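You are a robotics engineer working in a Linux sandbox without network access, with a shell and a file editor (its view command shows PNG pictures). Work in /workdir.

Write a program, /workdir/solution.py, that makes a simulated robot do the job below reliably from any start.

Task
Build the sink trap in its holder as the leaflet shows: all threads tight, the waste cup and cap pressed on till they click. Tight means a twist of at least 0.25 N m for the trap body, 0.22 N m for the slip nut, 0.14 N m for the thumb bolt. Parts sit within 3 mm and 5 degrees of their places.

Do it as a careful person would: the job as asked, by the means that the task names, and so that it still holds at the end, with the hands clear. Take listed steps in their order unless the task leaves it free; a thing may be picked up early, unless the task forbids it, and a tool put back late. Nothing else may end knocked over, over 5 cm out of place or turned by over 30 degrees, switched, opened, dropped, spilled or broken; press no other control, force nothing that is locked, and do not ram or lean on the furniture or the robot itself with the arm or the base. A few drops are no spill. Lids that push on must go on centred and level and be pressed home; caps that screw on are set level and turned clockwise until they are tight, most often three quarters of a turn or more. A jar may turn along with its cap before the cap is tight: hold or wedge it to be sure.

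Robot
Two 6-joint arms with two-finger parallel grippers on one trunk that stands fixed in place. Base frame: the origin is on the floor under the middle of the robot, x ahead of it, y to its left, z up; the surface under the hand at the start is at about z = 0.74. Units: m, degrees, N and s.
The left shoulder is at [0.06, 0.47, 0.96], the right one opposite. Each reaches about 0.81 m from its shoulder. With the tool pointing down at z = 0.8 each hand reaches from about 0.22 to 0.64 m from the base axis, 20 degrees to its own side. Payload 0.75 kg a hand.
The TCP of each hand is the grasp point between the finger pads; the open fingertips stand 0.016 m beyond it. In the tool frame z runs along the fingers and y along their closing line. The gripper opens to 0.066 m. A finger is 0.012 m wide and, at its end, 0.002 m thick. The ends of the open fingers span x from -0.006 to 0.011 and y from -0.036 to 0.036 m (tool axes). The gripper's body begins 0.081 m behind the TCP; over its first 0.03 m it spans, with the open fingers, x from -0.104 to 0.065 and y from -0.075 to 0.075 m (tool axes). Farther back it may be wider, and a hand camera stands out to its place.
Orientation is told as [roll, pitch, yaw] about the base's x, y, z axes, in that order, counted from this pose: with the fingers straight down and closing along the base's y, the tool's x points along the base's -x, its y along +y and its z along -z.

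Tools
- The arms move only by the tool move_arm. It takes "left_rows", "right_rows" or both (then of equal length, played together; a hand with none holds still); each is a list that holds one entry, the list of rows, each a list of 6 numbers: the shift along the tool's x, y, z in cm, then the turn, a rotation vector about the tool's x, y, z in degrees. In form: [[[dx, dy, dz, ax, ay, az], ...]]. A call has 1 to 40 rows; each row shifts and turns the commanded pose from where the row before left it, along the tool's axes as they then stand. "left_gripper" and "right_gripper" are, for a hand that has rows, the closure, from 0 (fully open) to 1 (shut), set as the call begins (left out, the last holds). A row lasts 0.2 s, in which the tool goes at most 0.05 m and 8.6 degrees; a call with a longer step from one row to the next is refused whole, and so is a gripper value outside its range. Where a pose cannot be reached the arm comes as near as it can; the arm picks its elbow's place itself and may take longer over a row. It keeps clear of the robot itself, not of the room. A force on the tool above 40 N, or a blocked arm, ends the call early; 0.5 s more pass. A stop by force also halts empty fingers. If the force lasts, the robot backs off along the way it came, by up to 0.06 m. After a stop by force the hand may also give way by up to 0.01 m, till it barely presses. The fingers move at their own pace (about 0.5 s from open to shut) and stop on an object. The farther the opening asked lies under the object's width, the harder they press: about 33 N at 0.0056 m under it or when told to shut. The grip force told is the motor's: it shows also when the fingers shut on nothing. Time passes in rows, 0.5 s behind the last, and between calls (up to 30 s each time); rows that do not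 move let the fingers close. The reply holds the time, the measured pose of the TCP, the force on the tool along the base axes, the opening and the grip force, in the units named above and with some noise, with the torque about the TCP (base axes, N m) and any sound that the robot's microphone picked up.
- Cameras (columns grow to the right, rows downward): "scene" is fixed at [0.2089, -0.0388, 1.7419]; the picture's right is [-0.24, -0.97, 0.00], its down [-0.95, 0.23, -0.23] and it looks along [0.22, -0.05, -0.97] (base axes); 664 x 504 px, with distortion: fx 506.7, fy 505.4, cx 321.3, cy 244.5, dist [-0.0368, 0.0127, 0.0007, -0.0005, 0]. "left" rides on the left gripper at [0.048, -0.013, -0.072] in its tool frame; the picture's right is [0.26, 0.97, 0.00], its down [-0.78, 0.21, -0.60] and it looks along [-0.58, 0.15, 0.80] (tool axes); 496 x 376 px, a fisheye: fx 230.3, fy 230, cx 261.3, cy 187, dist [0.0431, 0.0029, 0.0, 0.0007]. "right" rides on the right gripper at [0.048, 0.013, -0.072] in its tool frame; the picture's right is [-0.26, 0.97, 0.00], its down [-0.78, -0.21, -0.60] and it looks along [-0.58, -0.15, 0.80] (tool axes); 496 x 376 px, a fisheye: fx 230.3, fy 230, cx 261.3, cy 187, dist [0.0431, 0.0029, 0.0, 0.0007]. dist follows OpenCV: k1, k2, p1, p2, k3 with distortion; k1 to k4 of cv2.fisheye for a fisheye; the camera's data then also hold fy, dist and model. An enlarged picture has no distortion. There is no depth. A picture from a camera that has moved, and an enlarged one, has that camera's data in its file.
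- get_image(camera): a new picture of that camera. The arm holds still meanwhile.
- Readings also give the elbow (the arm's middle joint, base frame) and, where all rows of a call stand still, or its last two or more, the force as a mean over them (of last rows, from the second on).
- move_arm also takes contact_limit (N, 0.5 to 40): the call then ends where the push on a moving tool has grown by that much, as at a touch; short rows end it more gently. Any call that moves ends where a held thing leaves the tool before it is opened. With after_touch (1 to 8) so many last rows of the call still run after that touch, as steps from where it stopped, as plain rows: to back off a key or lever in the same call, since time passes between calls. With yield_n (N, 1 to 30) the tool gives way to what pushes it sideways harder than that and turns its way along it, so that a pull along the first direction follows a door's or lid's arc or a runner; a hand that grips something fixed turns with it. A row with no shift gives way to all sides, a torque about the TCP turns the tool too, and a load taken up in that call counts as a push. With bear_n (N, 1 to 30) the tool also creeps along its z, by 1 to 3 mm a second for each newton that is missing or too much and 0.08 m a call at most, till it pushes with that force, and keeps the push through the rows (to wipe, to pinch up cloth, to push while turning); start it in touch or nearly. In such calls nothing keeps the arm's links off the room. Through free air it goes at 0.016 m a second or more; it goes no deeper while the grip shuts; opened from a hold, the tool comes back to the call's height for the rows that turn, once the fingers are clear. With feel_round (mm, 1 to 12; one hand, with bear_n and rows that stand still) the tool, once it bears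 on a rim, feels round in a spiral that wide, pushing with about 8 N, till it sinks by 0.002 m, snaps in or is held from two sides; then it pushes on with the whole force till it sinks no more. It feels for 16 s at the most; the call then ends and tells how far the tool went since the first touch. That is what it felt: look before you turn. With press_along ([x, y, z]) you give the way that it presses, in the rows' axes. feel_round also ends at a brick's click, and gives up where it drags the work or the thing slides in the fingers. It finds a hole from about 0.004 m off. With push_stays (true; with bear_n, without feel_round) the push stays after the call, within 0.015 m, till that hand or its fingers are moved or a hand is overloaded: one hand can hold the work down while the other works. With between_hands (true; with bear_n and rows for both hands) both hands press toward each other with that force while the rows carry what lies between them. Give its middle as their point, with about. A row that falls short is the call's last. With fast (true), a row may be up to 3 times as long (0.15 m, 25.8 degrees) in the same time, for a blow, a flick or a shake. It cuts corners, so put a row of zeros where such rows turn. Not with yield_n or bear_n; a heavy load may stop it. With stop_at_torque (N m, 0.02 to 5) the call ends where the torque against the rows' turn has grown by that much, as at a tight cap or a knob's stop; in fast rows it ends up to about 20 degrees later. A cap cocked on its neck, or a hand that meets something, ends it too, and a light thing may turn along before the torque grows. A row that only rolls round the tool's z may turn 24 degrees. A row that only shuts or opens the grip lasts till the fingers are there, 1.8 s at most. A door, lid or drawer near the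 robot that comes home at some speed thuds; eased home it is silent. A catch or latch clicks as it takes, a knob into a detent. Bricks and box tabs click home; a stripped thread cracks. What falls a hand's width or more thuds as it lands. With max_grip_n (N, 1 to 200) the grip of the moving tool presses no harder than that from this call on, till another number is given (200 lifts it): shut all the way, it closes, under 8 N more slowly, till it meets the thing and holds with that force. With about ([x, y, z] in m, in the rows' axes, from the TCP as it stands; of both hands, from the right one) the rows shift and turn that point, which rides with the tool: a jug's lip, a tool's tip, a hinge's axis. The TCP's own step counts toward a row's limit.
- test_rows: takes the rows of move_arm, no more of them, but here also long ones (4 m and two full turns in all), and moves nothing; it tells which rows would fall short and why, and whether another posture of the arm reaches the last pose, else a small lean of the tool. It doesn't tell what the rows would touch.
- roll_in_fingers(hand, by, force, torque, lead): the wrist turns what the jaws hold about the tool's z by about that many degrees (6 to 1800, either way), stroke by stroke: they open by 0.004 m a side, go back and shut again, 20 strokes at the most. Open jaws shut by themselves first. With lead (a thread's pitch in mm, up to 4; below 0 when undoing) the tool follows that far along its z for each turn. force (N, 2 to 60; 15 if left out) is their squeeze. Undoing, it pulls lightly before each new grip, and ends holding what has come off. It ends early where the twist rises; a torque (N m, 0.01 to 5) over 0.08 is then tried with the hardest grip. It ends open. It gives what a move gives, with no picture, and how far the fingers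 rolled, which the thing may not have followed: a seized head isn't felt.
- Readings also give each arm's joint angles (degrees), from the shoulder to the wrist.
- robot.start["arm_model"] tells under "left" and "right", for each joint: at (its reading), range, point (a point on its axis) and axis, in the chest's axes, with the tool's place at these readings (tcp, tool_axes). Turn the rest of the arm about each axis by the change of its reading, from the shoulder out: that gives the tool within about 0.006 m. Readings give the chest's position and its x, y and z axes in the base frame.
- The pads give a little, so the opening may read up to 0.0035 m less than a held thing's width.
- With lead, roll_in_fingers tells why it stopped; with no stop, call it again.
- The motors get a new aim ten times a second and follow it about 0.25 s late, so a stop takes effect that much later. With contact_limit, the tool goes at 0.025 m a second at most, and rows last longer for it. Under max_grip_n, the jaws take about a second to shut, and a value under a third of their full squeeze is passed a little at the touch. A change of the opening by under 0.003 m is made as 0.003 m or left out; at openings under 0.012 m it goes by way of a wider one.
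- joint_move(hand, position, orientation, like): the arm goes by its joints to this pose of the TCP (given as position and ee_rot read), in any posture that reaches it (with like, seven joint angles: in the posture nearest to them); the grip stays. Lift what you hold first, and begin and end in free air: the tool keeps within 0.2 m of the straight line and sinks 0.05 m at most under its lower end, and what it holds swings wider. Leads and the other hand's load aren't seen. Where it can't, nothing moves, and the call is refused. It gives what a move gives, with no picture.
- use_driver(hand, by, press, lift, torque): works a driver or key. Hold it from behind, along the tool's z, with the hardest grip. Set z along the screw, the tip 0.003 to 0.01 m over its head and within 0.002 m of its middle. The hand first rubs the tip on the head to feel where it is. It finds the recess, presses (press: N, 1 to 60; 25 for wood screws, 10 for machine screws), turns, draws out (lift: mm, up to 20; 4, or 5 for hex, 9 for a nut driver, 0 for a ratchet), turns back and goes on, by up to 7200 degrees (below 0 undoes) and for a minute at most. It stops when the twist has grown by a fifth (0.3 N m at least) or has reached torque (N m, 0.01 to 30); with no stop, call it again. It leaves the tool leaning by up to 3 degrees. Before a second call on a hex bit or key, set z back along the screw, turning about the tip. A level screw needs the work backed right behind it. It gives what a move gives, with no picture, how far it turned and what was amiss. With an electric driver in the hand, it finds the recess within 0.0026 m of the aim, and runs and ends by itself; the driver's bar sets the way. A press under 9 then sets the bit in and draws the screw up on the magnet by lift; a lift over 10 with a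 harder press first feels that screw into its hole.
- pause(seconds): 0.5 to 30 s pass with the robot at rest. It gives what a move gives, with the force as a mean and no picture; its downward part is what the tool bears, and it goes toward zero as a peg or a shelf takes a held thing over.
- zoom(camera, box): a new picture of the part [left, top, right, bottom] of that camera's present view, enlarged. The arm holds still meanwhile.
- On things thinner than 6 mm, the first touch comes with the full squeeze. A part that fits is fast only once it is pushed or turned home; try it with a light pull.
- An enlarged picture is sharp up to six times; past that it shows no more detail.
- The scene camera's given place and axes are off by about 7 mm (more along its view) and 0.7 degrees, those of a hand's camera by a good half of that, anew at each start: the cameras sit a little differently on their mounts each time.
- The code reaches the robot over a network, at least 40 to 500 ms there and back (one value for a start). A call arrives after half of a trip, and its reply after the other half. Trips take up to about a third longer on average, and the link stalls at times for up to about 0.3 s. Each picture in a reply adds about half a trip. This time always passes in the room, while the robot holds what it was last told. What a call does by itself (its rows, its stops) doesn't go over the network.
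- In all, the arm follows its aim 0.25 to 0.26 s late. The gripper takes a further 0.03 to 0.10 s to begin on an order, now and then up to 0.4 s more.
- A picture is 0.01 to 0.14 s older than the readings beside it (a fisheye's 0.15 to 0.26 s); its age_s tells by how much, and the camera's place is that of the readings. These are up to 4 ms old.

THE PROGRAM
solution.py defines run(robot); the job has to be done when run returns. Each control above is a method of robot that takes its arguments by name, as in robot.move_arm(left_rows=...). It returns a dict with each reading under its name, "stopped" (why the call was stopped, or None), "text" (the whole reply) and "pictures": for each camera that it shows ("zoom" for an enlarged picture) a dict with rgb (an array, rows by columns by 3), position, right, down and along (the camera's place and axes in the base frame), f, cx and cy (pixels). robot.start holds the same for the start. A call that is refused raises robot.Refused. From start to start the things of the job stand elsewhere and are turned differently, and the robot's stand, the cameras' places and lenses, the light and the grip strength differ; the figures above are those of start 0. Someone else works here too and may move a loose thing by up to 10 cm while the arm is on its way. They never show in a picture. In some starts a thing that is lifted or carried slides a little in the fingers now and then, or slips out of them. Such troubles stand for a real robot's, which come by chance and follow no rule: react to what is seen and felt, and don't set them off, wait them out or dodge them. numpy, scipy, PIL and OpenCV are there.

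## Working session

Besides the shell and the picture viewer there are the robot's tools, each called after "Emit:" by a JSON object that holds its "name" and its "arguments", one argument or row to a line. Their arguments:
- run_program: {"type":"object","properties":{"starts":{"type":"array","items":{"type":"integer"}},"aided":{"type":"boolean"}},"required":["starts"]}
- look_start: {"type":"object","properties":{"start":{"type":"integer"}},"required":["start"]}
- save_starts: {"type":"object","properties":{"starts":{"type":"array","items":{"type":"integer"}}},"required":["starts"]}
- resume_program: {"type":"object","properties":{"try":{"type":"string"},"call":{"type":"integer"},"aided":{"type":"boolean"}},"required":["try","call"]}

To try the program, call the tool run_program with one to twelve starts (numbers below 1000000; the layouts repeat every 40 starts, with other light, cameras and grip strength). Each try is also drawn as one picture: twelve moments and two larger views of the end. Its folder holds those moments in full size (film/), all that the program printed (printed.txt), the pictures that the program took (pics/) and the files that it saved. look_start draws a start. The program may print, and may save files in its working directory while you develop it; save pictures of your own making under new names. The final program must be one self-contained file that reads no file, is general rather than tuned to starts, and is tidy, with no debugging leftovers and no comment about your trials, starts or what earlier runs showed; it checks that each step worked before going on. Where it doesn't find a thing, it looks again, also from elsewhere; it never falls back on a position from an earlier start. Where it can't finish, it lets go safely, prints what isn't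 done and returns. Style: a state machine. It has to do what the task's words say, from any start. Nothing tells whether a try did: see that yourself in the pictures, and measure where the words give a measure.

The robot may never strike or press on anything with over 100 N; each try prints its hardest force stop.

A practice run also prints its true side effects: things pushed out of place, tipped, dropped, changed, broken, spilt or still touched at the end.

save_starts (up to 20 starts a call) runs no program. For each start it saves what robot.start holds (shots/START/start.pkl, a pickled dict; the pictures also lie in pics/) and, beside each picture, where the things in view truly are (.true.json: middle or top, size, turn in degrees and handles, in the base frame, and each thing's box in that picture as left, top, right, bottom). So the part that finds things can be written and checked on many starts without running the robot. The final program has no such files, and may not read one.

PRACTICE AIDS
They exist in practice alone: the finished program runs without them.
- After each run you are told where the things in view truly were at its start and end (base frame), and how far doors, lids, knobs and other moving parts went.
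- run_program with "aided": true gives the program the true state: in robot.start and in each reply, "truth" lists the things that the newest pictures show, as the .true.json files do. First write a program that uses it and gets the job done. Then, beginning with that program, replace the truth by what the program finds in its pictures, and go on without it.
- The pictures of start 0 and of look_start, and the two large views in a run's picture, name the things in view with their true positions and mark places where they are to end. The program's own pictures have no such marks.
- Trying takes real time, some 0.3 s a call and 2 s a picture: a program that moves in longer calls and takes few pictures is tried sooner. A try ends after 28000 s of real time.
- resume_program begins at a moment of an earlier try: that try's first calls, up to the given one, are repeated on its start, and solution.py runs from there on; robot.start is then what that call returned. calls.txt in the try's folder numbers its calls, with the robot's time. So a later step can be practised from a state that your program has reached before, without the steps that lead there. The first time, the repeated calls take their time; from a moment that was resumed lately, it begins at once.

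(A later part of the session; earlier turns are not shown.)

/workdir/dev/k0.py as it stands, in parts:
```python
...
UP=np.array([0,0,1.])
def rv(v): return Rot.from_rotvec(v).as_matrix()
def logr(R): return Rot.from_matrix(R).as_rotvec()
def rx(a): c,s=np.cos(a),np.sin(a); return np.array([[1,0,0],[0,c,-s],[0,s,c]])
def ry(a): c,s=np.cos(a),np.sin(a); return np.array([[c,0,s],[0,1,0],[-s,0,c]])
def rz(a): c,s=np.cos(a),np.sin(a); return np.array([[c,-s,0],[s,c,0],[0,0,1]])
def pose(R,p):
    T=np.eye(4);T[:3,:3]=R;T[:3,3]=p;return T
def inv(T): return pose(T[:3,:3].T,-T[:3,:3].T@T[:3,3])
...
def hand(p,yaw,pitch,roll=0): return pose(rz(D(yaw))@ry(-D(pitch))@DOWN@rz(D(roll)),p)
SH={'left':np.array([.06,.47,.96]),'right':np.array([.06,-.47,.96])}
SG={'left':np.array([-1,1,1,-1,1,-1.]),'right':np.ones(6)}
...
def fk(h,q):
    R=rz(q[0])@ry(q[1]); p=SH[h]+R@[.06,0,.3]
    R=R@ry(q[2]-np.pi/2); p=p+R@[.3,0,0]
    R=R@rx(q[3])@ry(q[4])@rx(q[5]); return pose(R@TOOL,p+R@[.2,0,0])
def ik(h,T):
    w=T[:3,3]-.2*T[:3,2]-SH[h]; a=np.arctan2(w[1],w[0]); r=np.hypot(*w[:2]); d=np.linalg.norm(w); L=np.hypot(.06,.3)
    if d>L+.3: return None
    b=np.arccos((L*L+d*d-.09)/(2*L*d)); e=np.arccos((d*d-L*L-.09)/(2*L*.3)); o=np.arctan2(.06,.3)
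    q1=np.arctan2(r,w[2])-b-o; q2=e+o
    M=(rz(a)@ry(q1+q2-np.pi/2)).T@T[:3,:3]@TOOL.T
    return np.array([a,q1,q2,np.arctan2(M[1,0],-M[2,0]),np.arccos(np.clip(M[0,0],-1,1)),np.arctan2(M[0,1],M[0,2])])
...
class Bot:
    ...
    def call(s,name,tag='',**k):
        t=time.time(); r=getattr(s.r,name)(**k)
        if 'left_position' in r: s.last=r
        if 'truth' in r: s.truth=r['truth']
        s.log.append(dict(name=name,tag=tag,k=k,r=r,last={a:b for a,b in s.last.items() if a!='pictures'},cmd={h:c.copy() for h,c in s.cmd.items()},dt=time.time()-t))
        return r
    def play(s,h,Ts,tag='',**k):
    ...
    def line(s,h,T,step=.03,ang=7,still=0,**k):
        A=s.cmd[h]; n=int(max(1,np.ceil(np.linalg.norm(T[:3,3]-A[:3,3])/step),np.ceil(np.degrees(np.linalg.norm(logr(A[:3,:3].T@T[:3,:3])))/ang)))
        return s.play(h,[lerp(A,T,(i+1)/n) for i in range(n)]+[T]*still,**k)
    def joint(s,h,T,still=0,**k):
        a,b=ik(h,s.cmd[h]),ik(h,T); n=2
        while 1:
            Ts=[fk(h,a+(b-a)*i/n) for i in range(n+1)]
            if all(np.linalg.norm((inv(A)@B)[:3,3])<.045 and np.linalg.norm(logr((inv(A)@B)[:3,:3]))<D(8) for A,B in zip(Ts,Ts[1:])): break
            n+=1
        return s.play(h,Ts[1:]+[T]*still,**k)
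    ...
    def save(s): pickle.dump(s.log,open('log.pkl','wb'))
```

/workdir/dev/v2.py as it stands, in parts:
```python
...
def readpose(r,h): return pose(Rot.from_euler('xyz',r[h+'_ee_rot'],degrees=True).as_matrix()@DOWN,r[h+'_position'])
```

```bash
cd /workdir/dev; cat > t4.py <<'E'
from v2 import *
from scipy.optimize import least_squares
np.set_printoptions(precision=2,suppress=True,linewidth=200)
out=pickle.load(open('/tmp/cal.pkl','rb'))
def chain(h,q):
    R0=rz(q[0]); R1=R0@ry(q[1]); p1=SH[h]; p2=p1+R1@[.06,0,.3]; R2=R1@ry(q[2]-np.pi/2); p4=p2+R2@[.3,0,0]; R3=R2@rx(q[3]); R4=R3@ry(q[4]); R5=R4@rx(q[5])
    ax=np.array([UP,R0[:,1],R0[:,1],R2[:,0],R3[:,1],R4[:,0]]); pt=np.array([p1,p1,p2,p4,p4,p4])
    ms=[(1,.79,p1+R1@[.02,0,.26]),(2,.32,p2+R2@[.105,0,0]),(3,.41,p2+R3@[.251,.007,0]),(4,.115,p4+R4@[.047,0,.011]),(5,.6,p4+R5@[.11,0,.015])]
    tau=np.array([sum(np.cross(c-pt[j],[0,0,-9.81*m])@ax[j] for k,m,c in ms if k>=j) for j in range(6)])
    return ax,pt,tau
if __name__=='__main__':
  for key,rec in out.items():
    h=key[1]; rec=[r for r in rec if r['q']>.7]; Q=[ik(h,r['H']) for r in rec]; tau=[chain(h,q)[2] for q in Q]; lag=[ik(h,r['cmd'])-q for r,q in zip(rec,Q)]
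    mt=inv(rec[0]['H'])@rec[0]['told']
    def res(x,mode,raw=False):
        o=[]
        for r,q,t,l in zip(rec,Q,tau,lag):
            dq=x[:6].copy()
            if mode>0: dq+=x[12:18]*t
            if mode>1: dq+=x[18:24]*np.tanh(t/.05)
            if mode>2: dq+=x[24:30]*l
            T=fk(h,q+dq)@inv(r['H'])@r['told']@pose(rv(x[6:9]),x[9:12])
            e=np.r_[logr(T[:3,:3]@r['T'][:3,:3].T),T[:3,3]-r['T'][:3,3]]
            o.append(e if raw else np.linalg.cholesky(r['I']).T@e)
        return np.array(o) if raw else np.r_[np.concatenate(o),x/np.r_[[.04]*6,[.006]*3,[.004]*3,[.02]*6,[.01]*6,[.3]*6]]
    print(key,'mount',mt[:3,3]*1000)
    for mode in range(4):
        x=least_squares(res,np.zeros(30),args=(mode,),x_scale=.01).x; e=res(x,mode,True)
        print(mode,'chi',round(np.sqrt((res(x,mode)[:-30]**2).mean()),2),np.degrees(e[:,:3].std(0)),e[:,3:].std(0)*1e3,*( ['off',np.degrees(x[:6]),'cam',np.degrees(x[6:9]),x[9:12]*1e3,'\n   c',np.degrees(x[12:18]),'bl',np.degrees(x[18:24]),'lag',x[24:]] if mode in(1,3) else []))
E
export OMP_NUM_THREADS=1 OPENBLAS_NUM_THREADS=1; time python3 t4.py
```

```text
(0, 'left') mount [ 48.86 -11.86 -71.72]
0 chi 3.65 [0.25 0.22 0.18] [0.97 1.19 1.32]
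1 chi 2.68 [0.21 0.21 0.13] [0.78 0.95 1.37] off [ 1.09 -1.28  0.34 -3.91 -1.22 -1.98] cam [-0.48 -0.09 -0.24] [-2.36 -1.76  4.24] 
   c [-0.    0.06  0.15  0.13 -0.66 -4.15] bl [0. 0. 0. 0. 0. 0.] lag [0. 0. 0. 0. 0. 0.]
2 chi 2.63 [0.21 0.21 0.13] [0.78 0.96 1.37]
3 chi 2.56 [0.21 0.21 0.12] [0.79 0.95 1.37] off [ 1.1  -1.2  -0.08 -3.91 -0.51 -1.97] cam [-0.49 -0.1  -0.23] [-2.44 -2.04  4.52] 
   c [ 0.    0.05  0.29  0.21 -0.7  -0.11] bl [ 0.   -0.08 -0.   -0.01 -0.75 -0.57] lag [-0.01  0.01 -0.03 -0.   -0.04 -0.04]
(0, 'right') mount [ 48.17  13.31 -73.36]
0 chi 4.71 [0.16 0.33 0.11] [1.87 1.19 1.09]
1 chi 3.71 [0.12 0.25 0.09] [1.45 1.1  0.77] off [-0.98 -2.78  2.18  4.07 -2.02 -1.06] cam [-0.35 -0.1   0.06] [-2.32  2.94 -2.98] 
   c [ 0.    0.2  -0.19  0.6   0.42  2.87] bl [0. 0. 0. 0. 0. 0.] lag [0. 0. 0. 0. 0. 0.]
2 chi 3.68 [0.12 0.26 0.09] [1.46 1.07 0.77]
3 chi 3.1 [0.1  0.27 0.08] [1.46 1.02 0.75] off [-1.01 -2.49  1.92  4.01 -2.03 -0.81] cam [-0.38  0.06 -0.17] [-2.3   2.67 -3.64] 
   c [ 0.    0.18 -0.16  0.81  0.42 -0.09] bl [-0.   -0.16  0.12 -0.08 -0.06  0.02] lag [ 0.08  0.   -0.03  0.28 -0.04  0.14]
(4, 'left') mount [ 48.35 -11.96 -71.68]
0 chi 4.19 [0.19 0.22 0.08] [1.02 0.95 0.59]
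1 chi 3.51 [0.15 0.13 0.1 ] [0.65 0.81 0.51] off [-0.69 -0.81  0.65  0.39 -1.25 -2.21] cam [-0.08 -0.2  -0.45] [ 8.2   2.2  -4.62] 
   c [ 0.    0.02 -0.    0.52 -0.34 -0.89] bl [0. 0. 0. 0. 0. 0.] lag [0. 0. 0. 0. 0. 0.]
2 chi 3.46 [0.15 0.14 0.09] [0.69 0.78 0.51]
3 chi 3.35 [0.16 0.15 0.09] [0.74 0.79 0.54] off [-0.7  -0.69  0.42  0.39 -1.08 -2.42] cam [-0.01 -0.31 -0.31] [ 8.64  2.29 -4.96] 
   c [-0.    0.01  0.03  0.5  -0.5   0.02] bl [ 0.   -0.04  0.03 -0.08 -0.18 -0.18] lag [ 0.02 -0.02 -0.02  0.07 -0.04  0.01]
(4, 'right') mount [ 48.23  13.1  -73.82]
0 chi 1.58 [0.07 0.1  0.07] [0.51 0.36 0.41]
1 chi 1.47 [0.07 0.12 0.07] [0.56 0.38 0.39] off [ 0.02  0.27 -0.26 -0.15  0.35 -1.07] cam [-0.44 -0.07 -0.17] [-1.26  0.11 -4.53] 
   c [-0.   -0.02 -0.    0.02  0.13  0.22] bl [0. 0. 0. 0. 0. 0.] lag [0. 0. 0. 0. 0. 0.]
2 chi 1.46 [0.07 0.12 0.07] [0.57 0.38 0.39]
3 chi 1.39 [0.07 0.12 0.07] [0.55 0.37 0.38] off [ 0.03  0.24 -0.25 -0.15  0.35 -1.1 ] cam [-0.42 -0.1  -0.15] [-1.24  0.06 -4.45] 
   c [-0.   -0.02  0.    0.09  0.12  0.03] bl [-0.    0.01 -0.02 -0.02 -0.02  0.  ] lag [-0.02 -0.   -0.01 -0.02 -0.03  0.06]
(8, 'left') mount [ 48.02 -12.4  -71.94]
0 chi 1.76 [0.05 0.14 0.08] [0.54 0.35 0.42]
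1 chi 1.72 [0.06 0.14 0.08] [0.53 0.34 0.37] off [ 0.07 -0.43  0.63 -0.69 -0.62 -1.49] cam [-0.38 -0.05 -0.14] [ 0.49 -0.98 -1.33] 
   c [-0.    0.01 -0.06 -0.06  0.01 -1.3 ] bl [0. 0. 0. 0. 0. 0.] lag [0. 0. 0. 0. 0. 0.]
2 chi 1.67 [0.05 0.13 0.08] [0.51 0.34 0.37]
3 chi 1.62 [0.05 0.13 0.07] [0.51 0.33 0.37] off [ 0.07 -0.42  0.65 -0.69 -0.68 -1.44] cam [-0.37 -0.03 -0.19] [ 0.5  -0.98 -1.33] 
   c [ 0.    0.02 -0.08  0.02 -0.07 -0.01] bl [-0.   -0.03  0.04 -0.03  0.07 -0.13] lag [-0.01 -0.   -0.02 -0.02 -0.01 -0.03]
(8, 'right') mount [ 48.22  13.45 -73.5 ]
0 chi 5.65 [0.53 0.31 0.44] [1.62 2.2  0.93]
1 chi 5.08 [0.55 0.27 0.43] [1.24 2.42 0.65] off [ 1.42  2.16 -0.88 -5.27  0.94 -2.03] cam [-0.09  0.28 -0.32] [-0.98  2.76 -3.59] 
   c [ 0.   -0.1  -0.08 -1.11 -0.81  0.3 ] bl [0. 0. 0. 0. 0. 0.] lag [0. 0. 0. 0. 0. 0.]
2 chi 4.98 [0.56 0.29 0.43] [1.23 2.44 0.66]
3 chi 4.66 [0.56 0.27 0.42] [1.17 2.38 0.65] off [ 1.38  1.99 -0.89 -5.22  0.2  -2.21] cam [-0.07  0.2  -0.18] [-0.96  2.56 -2.96] 
   c [ 0.   -0.11 -0.04 -1.45 -0.81 -0.12] bl [ 0.    0.12 -0.06  0.11  0.74 -0.08] lag [-0.1  -0.   -0.01 -0.17 -0.06 -0.37]
real	0m41.183s
user	0m41.089s
sys	0m0.060s
```

```bash
cd /workdir; sed -i 's/\[\.06,0,\.3\]/[.05955,0,.3]/; s/np.hypot(\.06,\.3)/np.hypot(.05955,.3)/; s/np.arctan2(\.06,\.3)/np.arctan2(.05955,.3)/; s/R@\[\.2,0,0\]/R@[.1998,0,0]/; s/-\.2\*T\[:3,2\]/-.1998*T[:3,2]/; s/\.47,\.96\]/.47,.9601]/g' dev/k0.py
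cat > dev/x3.py <<'E'
def run(robot):
    b=Bot(robot)
    try:
        b.joint('left',hand([.35,.5,1.05],0,0)); b.joint('right',hand([.35,-.5,1.05],0,0))
        for h in SH:
            s=np.sign(SH[h][1])
            for T in (hand([.50,s*.03,.93],-s*45,32,15),hand([.38,s*.2,.93],-s*60,15)):
                b.joint(h,T,still=2); q=ik(h,T)
                for i in range(3): b.call('pause','id'+h,seconds=3)
                for d in [1]*8+[-1]*16+[1]*8:
                    q=q+D(.3)*d*np.array([.4,1,1,1,1,1]); b.play(h,[fk(h,q)],'id'+h)
                for i in range(4): b.call('pause','id'+h,seconds=2)
                for d in (3,-3,3,-3):
                    b.play(h,[fk(h,q+D(d)*i/6) for i in range(1,7)],'id'+h); q=q+D(d); b.play(h,[fk(h,q)],'id'+h)
            b.joint(h,hand([.35,SH[h][1],1.05],0,0))
    finally: b.save()
E
cat dev/k0.py dev/x3.py > solution.py
```

```text
(no output)
```

Emit:
{"name": "run_program", "arguments": {
  "starts": [0,4]
}}

```text
start 0: the program ran to its end; ended at 256 s after 196 calls; force stops 0; side effects: none; picture: runs/008_start0/film.png
truly, at the start (base frame, m): sediment cup middle [0.553, 0.01, 0.776], turned -90.0 degrees; sealing ring middle [0.458, 0.01, 0.757], turned -90.0 degrees; dip tube middle [0.344, -0.081, 0.795], turned 86.0 degrees; red washer middle [0.345, -0.011, 0.751], turned -49.0 degrees; sealing ring middle [0.458, -0.24, 0.757], turned -90.0 degrees; waste strainer middle [0.533, -0.368, 0.756], turned 129.0 degrees; trap body middle [0.526, 0.102, 0.776], turned 51.0 degrees; slip nut middle [0.34, -0.161, 0.758], turned 0.0 degrees; waste cup middle [0.553, -0.24, 0.768], turned -90.0 degrees; thumb bolt middle [0.318, 0.16, 0.75], turned 129.0 degrees; waste cap middle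 [0.363, -0.291, 0.755], turned 10.0 degrees; blue work board middle [0.468, -0.115, 0.751], turned -90.0 degrees; trap holder middle [0.503, -0.115, 0.762], turned -90.0 degrees
truly, at the end (base frame, m): sediment cup middle [0.553, 0.01, 0.776], turned -90.0 degrees; sealing ring middle [0.458, 0.01, 0.757], turned -90.0 degrees; dip tube middle [0.344, -0.081, 0.795], turned 86.0 degrees; red washer middle [0.345, -0.011, 0.751], turned -49.0 degrees; sealing ring middle [0.458, -0.24, 0.757], turned -90.0 degrees; waste strainer middle [0.533, -0.368, 0.756], turned 129.0 degrees; trap body middle [0.526, 0.102, 0.776], turned 51.0 degrees; slip nut middle [0.34, -0.161, 0.758], turned 0.0 degrees; waste cup middle [0.553, -0.24, 0.768], turned -90.0 degrees; thumb bolt middle [0.318, 0.16, 0.75], turned 129.0 degrees; waste cap middle [0.363, -0.291, 0.755], turned 10.0 degrees

start 4: the program ran to its end; ended at 282 s after 196 calls; force stops 0; side effects: none; picture: runs/008_start4/film.png
truly, at the start (base frame, m): sediment cup middle [0.553, 0.11, 0.776], turned -90.0 degrees; sealing ring middle [0.458, 0.11, 0.757], turned -90.0 degrees; dip tube middle [0.338, 0.184, 0.795], turned -66.0 degrees; red washer middle [0.377, 0.082, 0.751], turned 8.0 degrees; sealing ring middle [0.458, -0.14, 0.757], turned -90.0 degrees; waste strainer middle [0.554, -0.291, 0.754], turned 92.0 degrees; trap body middle [0.538, 0.205, 0.782], turned -90.0 degrees; slip nut middle [0.324, -0.06, 0.757], turned -32.0 degrees; waste cup middle [0.553, -0.14, 0.768], turned -90.0 degrees; thumb bolt middle [0.402, -0.028, 0.758], turned 80.0 degrees; waste cap middle [0.372, -0.243, 0.755], turned -166.0 degrees; blue work board middle [0.468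, -0.015, 0.751], turned -90.0 degrees; trap holder middle [0.503, -0.015, 0.762], turned -90.0 degrees
truly, at the end (base frame, m): sediment cup middle [0.553, 0.11, 0.776], turned -90.0 degrees; sealing ring middle [0.458, 0.11, 0.757], turned -90.0 degrees; dip tube middle [0.338, 0.184, 0.795], turned -66.0 degrees; red washer middle [0.377, 0.082, 0.751], turned 8.0 degrees; sealing ring middle [0.458, -0.14, 0.757], turned -90.0 degrees; waste strainer middle [0.554, -0.291, 0.754], turned 92.0 degrees; trap body middle [0.538, 0.205, 0.782], turned -90.0 degrees; slip nut middle [0.324, -0.06, 0.757], turned -32.0 degrees; waste cup middle [0.553, -0.14, 0.768], turned -90.0 degrees; thumb bolt middle [0.402, -0.028, 0.758], turned 80.0 degrees; waste cap middle [0.372, -0.243, 0.755], turned -166.0 degrees
```

```bash
cd /workdir/dev; cat > plot.py <<'E'
import numpy as np, cv2
def plots(panels,cols,w=330,h=230,out='/tmp/m.png'):
    ims=[]
    for title,series in panels:
        im=np.full((h,w,3),255,np.uint8); X=np.concatenate([s[0] for s in series]); Y=np.concatenate([s[1] for s in series])
        x0,x1,y0,y1=X.min(),X.max()+1e-9,Y.min(),Y.max()+1e-9
        f=lambda x,y:np.c_[35+(np.array(x)-x0)/(x1-x0)*(w-42),h-15-(np.array(y)-y0)/(y1-y0)*(h-35)].astype(np.int32)
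        if y0<0<y1: cv2.polylines(im,[f([x0,x1],[0,0])],False,(200,200,200))
        for s,c in zip(series,[(200,0,0),(0,0,220),(0,150,0),(0,140,255),(150,0,150),(0,0,0)]):
            p=f(s[0],s[1]); cv2.polylines(im,[p],False,c,1,cv2.LINE_AA)
            for u in p: cv2.circle(im,tuple(map(int,u)),1,c,-1)
        for t,p in ((title,(40,12)),(f'{y1:.2f}',(0,24)),(f'{y0:.2f}',(0,h-14)),(f'{x0:.1f}',(35,h-2)),(f'{x1:.1f}',(w-40,h-2))): cv2.putText(im,t,p,0,.38,(0,0,0),1,cv2.LINE_AA)
        ims.append(im)
    while len(ims)%cols: ims.append(ims[0]*0)
    cv2.imwrite(out,np.vstack([np.hstack(ims[i:i+cols]) for i in range(0,len(ims),cols)]))
E
cat > t5.py <<'E'
from v2 import *
from plot import plots
import glob
P=[]
for s,h in ((0,'left'),(0,'right'),(4,'left'),(4,'right')):
    L=[e for e in pickle.load(open(f'../runs/008_start{s}/log.pkl','rb')) if e['tag']=='id'+h]; n=len(L)//2; S=[[] for j in range(6)]
    for part in (L[:n],L[n:]):
        t=np.array([e['last']['clock'] for e in part]); t-=t[0]; u=np.degrees([ik(h,e['cmd'][h]) for e in part]); q=np.array([np.delete(e['last'][h+'_joint angles'],2)*SG[h] for e in part])
        q2=np.degrees([ik(h,readpose(e['last'],h)) for e in part]); print((q2-q).mean(0).round(3),(q2-q).std(0).round(3))
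        for j in range(6): S[j].append((t,(u-(q+q2)/2)[:,j]))
    P+=[(f'{s}{h} j{j} cmd-read',S[j]) for j in range(6)]
plots(P,6)
E
python3 t5.py
```

```text
[ 0.001 -0.019  0.04  -0.015 -0.066 -0.049] [0.026 0.034 0.059 0.063 0.064 0.064]
[-0.004 -0.01   0.036 -0.028 -0.062 -0.037] [0.041 0.034 0.045 0.054 0.046 0.074]
[-0.004 -0.008  0.036 -0.01  -0.072  0.061] [0.032 0.046 0.065 0.06  0.061 0.07 ]
[-0.006 -0.013  0.038  0.038 -0.062  0.023] [0.036 0.042 0.047 0.054 0.045 0.072]
[ 0.003 -0.014  0.036 -0.024 -0.059 -0.033] [0.033 0.039 0.062 0.079 0.056 0.081]
[-0.004 -0.018  0.033 -0.025 -0.069 -0.02 ] [0.038 0.037 0.047 0.051 0.048 0.061]
[ 0.002 -0.015  0.047 -0.012 -0.081  0.066] [0.039 0.042 0.067 0.07  0.065 0.077]
[-0.014 -0.003  0.031  0.028 -0.055  0.017] [0.032 0.041 0.055 0.051 0.055 0.063]
```

View /tmp/m.png

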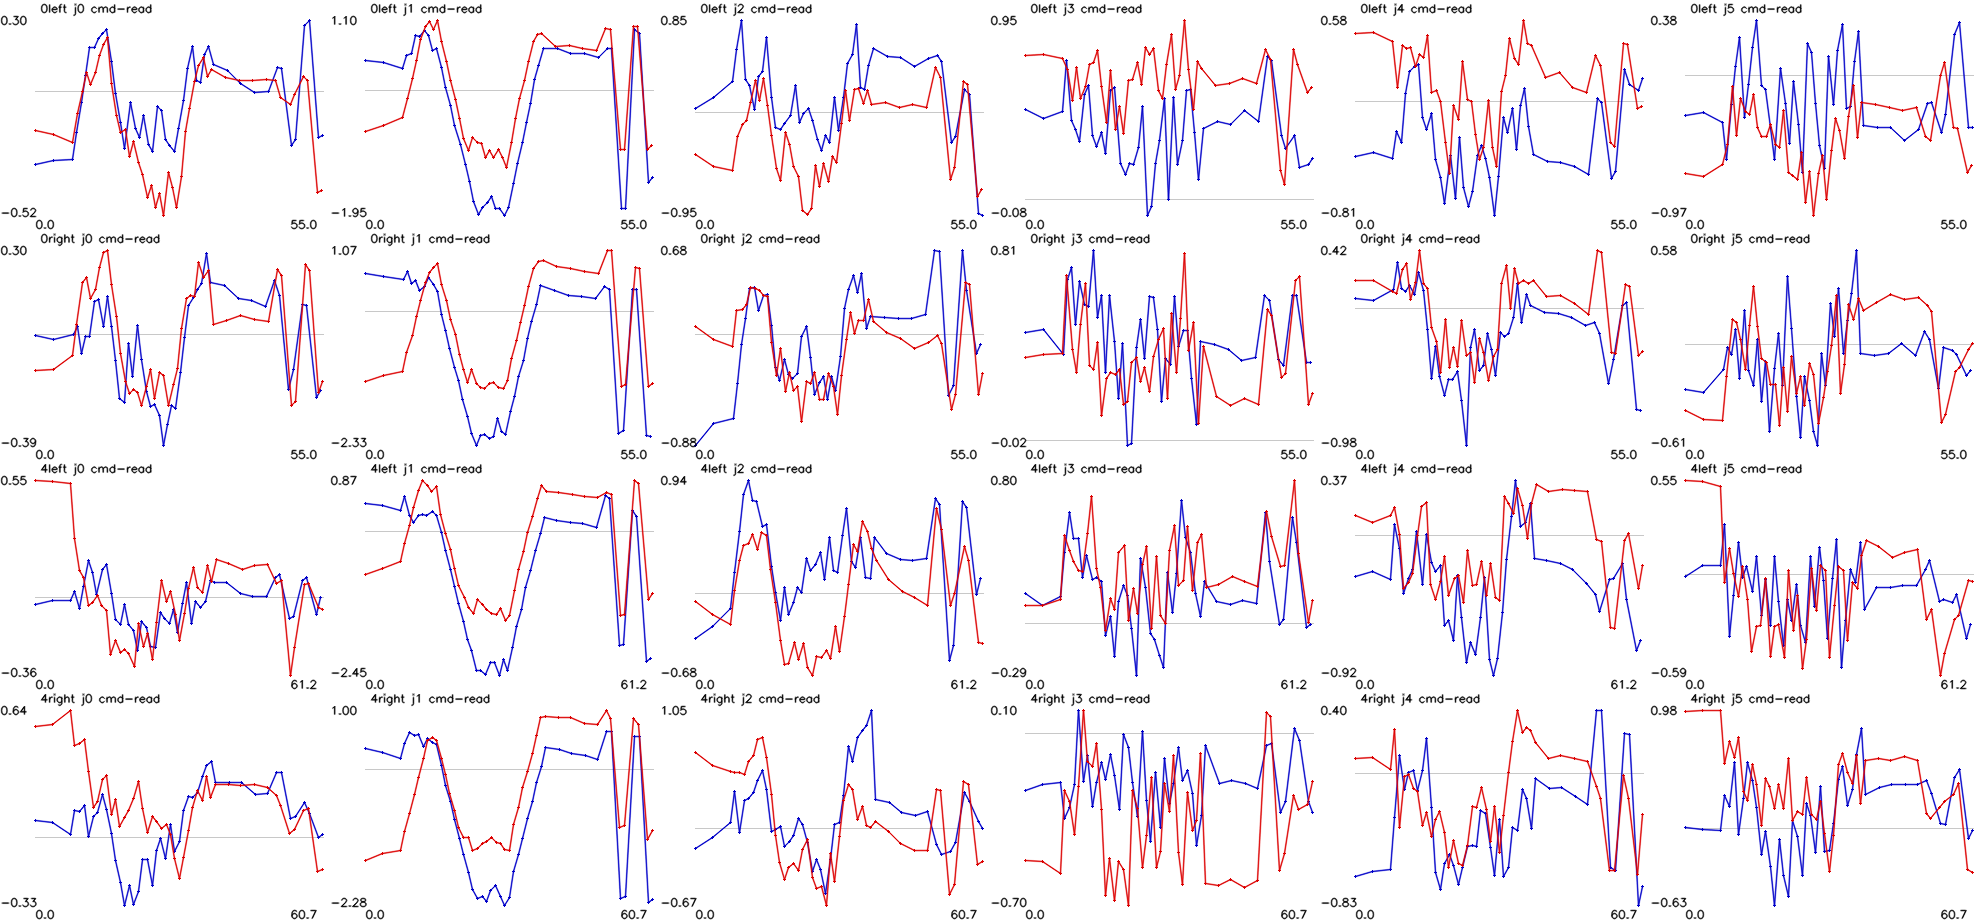

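```bash
cd /workdir/dev; cat > t6.py <<'E'
from v2 import *
np.set_printoptions(precision=2,suppress=True,linewidth=250)
s,h=4,'left'
L=[e for e in pickle.load(open(f'../runs/008_start{s}/log.pkl','rb')) if e['tag']=='id'+h]; n=len(L)//2
part=L[:n]; q=np.array([np.delete(e['last'][h+'_joint angles'],2)*SG[h] for e in part])
for j in range(6): print(j,' '.join(f'{x*10:3.0f}' for x in np.diff(q[:,j])))
print(np.round([e['dt'] for e in part[:8]],2), np.diff([e['last']['clock'] for e in part[:8]]))
A=[]
for s in (0,4):
  for h in SH:
    L=[e for e in pickle.load(open(f'../runs/008_start{s}/log.pkl','rb')) if e['tag']=='id'+h]; n=len(L)//2
    for part in (L[:n],L[n:]):
        u=np.degrees([ik(h,e['cmd'][h]) for e in part]); q=np.array([np.delete(e['last'][h+'_joint angles'],2)*SG[h] for e in part]); d=(u-q)[17:27]; A.append(d-d.mean(0))
A=np.array(A); print('std',A.reshape(-1,6).std(0)); print(np.corrcoef(A.reshape(-1,6).T)); print('lag1',(A[:,1:]*A[:,:-1]).mean((0,1))/A.var((0,1)))
E
python3 t6.py
```

```text
0   0   0   1   2   0   0   2   2   0   1   0   0  -1  -2   0  -1   0  -3  -1   0  -1  -3  -1  -1  -2   0   0   0   3   0   2   1   0   1   0   1   0   0  29   0 -28   0  28   0 -28  -1
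1   0   1   1   6   4   2   3   3   2   4   0   0   0   0   0   0   0  -1   0  -3  -2  -5  -3  -1  -6  -1  -1   0   0  -1   0   0   0   0   1   0   0   1  24   1  -5   0   7   1  -5  -1
2  -1  -1  -1   0   0   2   5   3   5   3   0  -1   0  -6  -1  -4  -4  -3  -5  -2  -4  -4  -1  -6   0  -3   0   0   8   3   1   6   3   0   1   1   0   0  25   0 -17  -1  18   1 -24  -1
3   0  -1   1   1   5   3   4   3   4   3  -3   0  -4  -1  -6  -4  -3  -1   0 -10  -1   0  -3  -2  -3  -8   5   1   0   5   4   4   5   1   1   0   0   0  25   2 -26   0  24   1 -25   0
4   0   0   0   4   6   2   2   1   6   0  -1  -2  -4   1  -3  -2  -7   0  -1  -4  -2  -5  -6   2  -2  -4   0   0   0   1   6   2   2   6   1   0   0   1  31   1 -32   0  29   2 -26  -1
5   0   0   0  10   0   0   6   1   5   1   0  -5   0  -7   0  -1  -5  -2  -5   0  -3  -8   0  -7   0   0   0   0  10   0   0   5   0   7  -1   0   0   0  29   0 -28   0  30   0 -28  -1
[1.95 2.57 1.82 0.77 0.51 0.65 0.52 0.43] [3.7 3.8 0.9 1.  1.  0.9 0.9]
std [0.09 0.13 0.16 0.17 0.17 0.24]
[[ 1.    0.08 -0.04 -0.67  0.11  0.77]
 [ 0.08  1.   -0.49 -0.15  0.58  0.09]
 [-0.04 -0.49  1.    0.04 -0.67 -0.12]
 [-0.67 -0.15  0.04  1.   -0.13 -0.78]
 [ 0.11  0.58 -0.67 -0.13  1.    0.16]
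 [ 0.77  0.09 -0.12 -0.78  0.16  1.  ]]
lag1 [ 0.28  0.2   0.29 -0.06  0.21 -0.06]
```

```bash
cd /workdir/dev; cat > t6.py <<'E'
from v2 import *
np.set_printoptions(precision=2,suppress=True,linewidth=250)
A=[]
for s in (0,4):
  for h in SH:
    L=[e for e in pickle.load(open(f'../runs/008_start{s}/log.pkl','rb')) if e['tag']=='id'+h]; n=len(L)//2
    for part in (L[:n],L[n:]):
        d=[]
        for e in part[17:27]:
            R=readpose(e['last'],h); C=e['cmd'][h]; a=rz(ik(h,C)[0]); d.append(np.r_[(R[:3,3]-C[:3,3])@a*1e3,np.degrees(logr(R[:3,:3]@C[:3,:3].T))@a])
        d=np.array(d); A.append(d-d.mean(0)); print(d.mean(0),d.std(0))
A=np.array(A); print(np.corrcoef(A.reshape(-1,6).T)); print('lag1',(A[:,1:]*A[:,:-1]).mean((0,1))/A.var((0,1)))
E
python3 t6.py
```

```text
[ -2.61   1.4  -21.51  -0.09   2.42   0.03] [0.5  0.4  1.91 0.06 0.24 0.18]
[ -4.1    1.12 -10.8   -0.44   1.66  -0.03] [0.76 0.4  0.67 0.06 0.2  0.1 ]
[ -3.21   1.58 -26.03  -0.2    2.81   0.08] [0.69 0.87 1.56 0.1  0.2  0.14]
[ -4.2    0.58 -12.42  -0.18   2.06   0.07] [0.39 0.31 0.72 0.08 0.14 0.09]
[ -1.82   1.47 -24.61   0.06   2.68   0.03] [0.81 0.46 2.   0.15 0.32 0.11]
[ -4.19   0.2  -13.22  -0.15   2.11  -0.03] [0.69 0.76 0.55 0.11 0.11 0.1 ]
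[ -2.72   1.45 -25.03   0.26   2.68  -0.07] [1.02 0.73 2.42 0.1  0.22 0.13]
[ -3.44   0.79 -11.69   0.36   1.94  -0.06] [0.82 0.73 0.89 0.14 0.12 0.12]
[[ 1.    0.04 -0.07  0.06 -0.17 -0.18]
 [ 0.04  1.   -0.01  0.15  0.02 -0.2 ]
 [-0.07 -0.01  1.    0.2  -0.78  0.04]
 [ 0.06  0.15  0.2   1.   -0.16 -0.15]
 [-0.17  0.02 -0.78 -0.16  1.   -0.12]
 [-0.18 -0.2   0.04 -0.15 -0.12  1.  ]]
lag1 [ 0.41  0.42  0.34 -0.26  0.11 -0.25]
```

```bash
cd /workdir; cat > dev/x4.py <<'E'
def run(robot):
    b=Bot(robot); h='right'
    try:
        b.joint('left',hand([.35,.5,1.05],0,0))
        T=hand([.55,-.5,.93],0,30); b.joint(h,T,still=2); b.line(h,pose(np.eye(3),[0,.02,0])@T,step=.004)
        for tag,n,st,rows,still in (('zero',12,0,1,0),('tiny',12,1e-6,1,0),('.2',25,.0002,1,0),('1',20,.001,1,0),('1x5',20,.001,5,0),('1+still',20,.001,1,4),('4',16,.004,1,0)):
            for i in range(n):
                A=b.cmd[h]; Ts=[pose(np.eye(3),[0,st*(k+1)/rows,0])@A for k in range(rows)]; b.play(h,Ts+Ts[-1:]*still,tag)
        for i in range(12): b.play(h,[b.cmd[h]@pose(rz(D(.5)),[0,0,0])],'roll')
    finally: b.save()
E
cat dev/k0.py dev/x4.py > solution.py
```

```text
(no output)
```

Emit:
{"name": "run_program", "arguments": {
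  "starts": [0]
}}

```text
start 0: the program ran to its end; ended at 152 s after 140 calls; force stops 0; side effects: none; picture: runs/009_start0/film.png
truly, at the start (base frame, m): sediment cup middle [0.553, 0.01, 0.776], turned -90.0 degrees; sealing ring middle [0.458, 0.01, 0.757], turned -90.0 degrees; dip tube middle [0.344, -0.081, 0.795], turned 86.0 degrees; red washer middle [0.345, -0.011, 0.751], turned -49.0 degrees; sealing ring middle [0.458, -0.24, 0.757], turned -90.0 degrees; waste strainer middle [0.533, -0.368, 0.756], turned 129.0 degrees; trap body middle [0.526, 0.102, 0.776], turned 51.0 degrees; slip nut middle [0.34, -0.161, 0.758], turned 0.0 degrees; waste cup middle [0.553, -0.24, 0.768], turned -90.0 degrees; thumb bolt middle [0.318, 0.16, 0.75], turned 129.0 degrees; waste cap middle [0.363, -0.291, 0.755], turned 10.0 degrees; blue work board middle [0.468, -0.115, 0.751], turned -90.0 degrees; trap holder middle [0.503, -0.115, 0.762], turned -90.0 degrees
truly, at the end (base frame, m): sediment cup middle [0.553, 0.01, 0.776], turned -90.0 degrees; sealing ring middle [0.458, 0.01, 0.757], turned -90.0 degrees; dip tube middle [0.344, -0.081, 0.795], turned 86.0 degrees; red washer middle [0.345, -0.011, 0.751], turned -49.0 degrees; sealing ring middle [0.458, -0.24, 0.757], turned -90.0 degrees; waste strainer middle [0.533, -0.368, 0.756], turned 129.0 degrees; trap body middle [0.526, 0.102, 0.776], turned 51.0 degrees; slip nut middle [0.34, -0.161, 0.758], turned 0.0 degrees; waste cup middle [0.553, -0.24, 0.768], turned -90.0 degrees; thumb bolt middle [0.318, 0.16, 0.75], turned 129.0 degrees; waste cap middle [0.363, -0.291, 0.755], turned 10.0 degrees; trap holder middle [0.503, -0.115, 0.762], turned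 -90.0 degrees; sink trap leaflet middle [0.76, -0.15, 0.873], turned -90.0 degrees; blue work board middle [0.468, -0.115, 0.751], turned -90.0 degrees
```

```bash
cd /workdir/dev; cat > t7.py <<'E'
from v2 import *
L=pickle.load(open(f'../runs/009_start0/log.pkl','rb')); h='right'
for tag in ('zero','tiny','.2','1','1x5','1+still','4','roll'):
    E=[e for e in L if e['tag']==tag]; d=np.array([(readpose(e['last'],h)[:3,3]-e['cmd'][h][:3,3])*1e3 for e in E])
    print(tag,'y',' '.join(f'{x:.1f}' for x in d[:,1])); print('   x',' '.join(f'{x:.1f}' for x in d[:,0]))
print([round(np.degrees(logr((inv(e['cmd'][h])@readpose(e['last'],h))[:3,:3]))[2],2).item() for e in E])
E
python3 t7.py
```

```text
zero y 0.3 0.6 0.7 0.7 0.8 0.8 0.9 0.9 1.0 1.0 1.1 1.1
   x 0.5 0.6 0.5 0.5 0.4 0.3 0.2 0.2 0.1 0.1 0.1 0.0
tiny y 1.2 1.1 1.1 1.2 1.2 1.2 1.3 1.3 1.3 1.3 1.3 1.4
   x 0.0 0.0 -0.1 -0.1 -0.1 -0.1 -0.1 -0.2 -0.2 -0.2 -0.2 -0.2
.2 y 1.2 1.2 1.0 0.8 0.7 0.6 0.7 0.6 0.5 0.5 0.5 0.3 -0.0 -0.0 -0.0 0.2 -0.0 -0.1 -0.2 -0.2 -0.4 -0.5 -0.5 -0.6 -0.4
   x -0.2 -0.3 -0.3 -0.3 -0.2 -0.1 -0.1 0.0 -0.1 -0.1 -0.1 -0.1 -0.1 -0.1 -0.1 -0.3 -0.3 -0.4 -0.4 -0.4 -0.4 -0.4 -0.5 -0.5 -0.2
1 y -0.5 -0.2 -0.2 -0.2 -0.1 0.1 0.5 0.6 0.7 1.0 -0.0 -0.0 -0.3 -0.6 -0.8 -0.4 -0.2 -0.2 -0.1 -0.9
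   x -0.3 -0.5 -0.4 -0.5 -0.6 -0.5 -0.4 -0.5 -0.6 -0.6 -0.7 -0.7 -0.6 -0.2 -0.1 -0.2 -0.2 -0.4 -0.2 -0.2
1x5 y -0.3 -0.0 -0.1 0.1 -0.2 -0.2 -1.1 -0.9 -0.2 -0.1 -0.1 -0.0 0.4 -0.2 -0.3 -0.2 -0.2 -0.4 -1.3 -0.8
   x -0.4 -0.3 -0.3 -0.3 -0.2 -0.6 -0.6 -0.5 -0.7 -0.3 -0.7 -0.5 -0.6 -0.6 -0.8 -0.8 -1.0 -0.8 -0.7 -0.5
1+still y -0.2 -0.3 -0.3 -0.3 -0.1 -0.2 -0.4 -0.5 -0.9 -0.6 -0.9 -0.2 -0.1 -0.3 -0.3 -0.2 -0.2 -0.6 -0.8 -0.4
   x -0.3 -0.4 -0.3 -0.5 -0.4 -0.2 -0.5 -0.5 -0.4 -0.4 -0.5 -0.5 -0.5 -0.5 -0.7 -0.7 -0.6 -0.7 -0.7 -0.4
4 y -0.7 -0.9 -1.2 -0.8 -1.5 -1.1 -1.7 -1.0 -1.1 -2.1 -1.6 -1.6 -1.6 -1.4 -1.1 -1.2
   x -0.7 -1.1 -1.5 -1.4 -1.2 -1.6 -1.5 -1.4 -1.5 -1.8 -1.6 -1.9 -1.9 -2.0 -1.9 -0.8
roll y -0.8 -0.9 0.7 -0.3 0.6 0.6 0.2 -0.2 0.3 1.1 0.2 -0.1
   x -0.7 -0.3 -1.1 -0.6 -0.9 -0.8 -0.4 -1.0 -0.5 -0.6 -0.2 -1.1
[0.02, 0.12, -0.11, -0.1, -0.16, -0.66, -0.04, -0.1, 0.0, -0.15, -0.04, -0.18]
```

```bash
cd /workdir/dev; cat > t8.py <<'E'
from t4 import *
from plot import plots
import glob
rows=[]
for f in glob.glob('../runs/00[678]_*/log.pkl'):
    L=pickle.load(open(f,'rb')); prev={}
    for e in L:
        for h in SH:
            if h+'_rows' not in e['k']: continue
            R=readpose(e['last'],h); q=ik(h,R); u=ik(h,e['cmd'][h])
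            if q is None or u is None: continue
            ax,pt,tau=chain(h,q); F,Mo=np.array(e['last'][h+'_ft_force']),np.array(e['last'][h+'_ft_torque'])
            t=np.cross(ax,R[:3,3]-pt)@F+ax@Mo; rows.append(np.r_[u-q,t,tau,q-prev.get(h,q),q]); prev[h]=q
A=np.array(rows); lag,t,g,dq,q=[A[:,6*i:6*i+6] for i in range(5)]; print(len(A))
for j in range(6):
    X=np.c_[lag[:,j],g[:,j],np.ones(len(A))]; c=np.linalg.lstsq(X,t[:,j],rcond=None)[0]; c2=np.linalg.lstsq(np.c_[t[:,j],g[:,j],np.ones(len(A))],lag[:,j],rcond=None)[0]
    print(j,'t=',c,'res',round(np.std(t[:,j]-X@c),3),'sd',round(t[:,j].std(),3),'rev k',round(1/c2[0],1))
    for s in (1,-1):
        k=s*dq[:,j]>D(.8); X=np.c_[g[k,j],np.ones(k.sum())] if j in(1,2,3,4) else np.ones((k.sum(),1)); c=np.linalg.lstsq(X,np.degrees(lag[k,j]),rcond=None)[0]
        print('    dir',s,k.sum(),'lag deg',c,'res',round(np.std(np.degrees(lag[k,j])-X@c),2),'t',t[k,j].mean().round(2),'g range',g[k,j].min().round(1),g[k,j].max().round(1))
E
python3 t8.py
```

```text
635
0 t= [-18.42   0.     0.01] res 0.318 sd 0.325 rev k -467.9
    dir 1 129 lag deg [0.11] res 0.18 t -0.08 g range 0.0 0.0
    dir -1 118 lag deg [-0.12] res 0.17 t 0.11 g range 0.0 0.0
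1 t= [-29.72   0.02  -0.14] res 0.613 sd 0.791 rev k -74.8
    dir 1 97 lag deg [-0.15  1.6 ] res 0.34 t 0.02 g range 3.6 9.2
    dir -1 91 lag deg [-0.18 -0.3 ] res 0.24 t 0.4 g range 2.7 8.5
2 t= [-66.32   0.89  -3.05] res 0.926 sd 1.092 rev k -250.6
    dir 1 112 lag deg [-0.07  0.55] res 0.28 t -1.18 g range 1.9 3.9
    dir -1 122 lag deg [ 0.6  -2.46] res 0.52 t 1.3 g range 3.0 3.9
3 t= [-1.48  0.06  0.01] res 0.106 sd 0.107 rev k -129.9
    dir 1 131 lag deg [0.15 0.29] res 0.51 t -0.02 g range -0.4 0.4
    dir -1 144 lag deg [-0.2  -0.09] res 0.41 t 0.02 g range -0.4 0.4
4 t= [-32.86  -0.17  -0.03] res 0.642 sd 0.673 rev k -370.8
    dir 1 135 lag deg [0.25 0.05] res 0.37 t 0.09 g range -0.0 0.5
    dir -1 120 lag deg [-0.31 -0.23] res 0.24 t -0.02 g range -0.3 0.5
5 t= [-0.52 -0.33  0.  ] res 0.028 sd 0.029 rev k -33.6
    dir 1 136 lag deg [0.11] res 0.39 t -0.0 g range -0.1 0.1
    dir -1 144 lag deg [-0.2] res 0.45 t 0.0 g range -0.0 0.0
```

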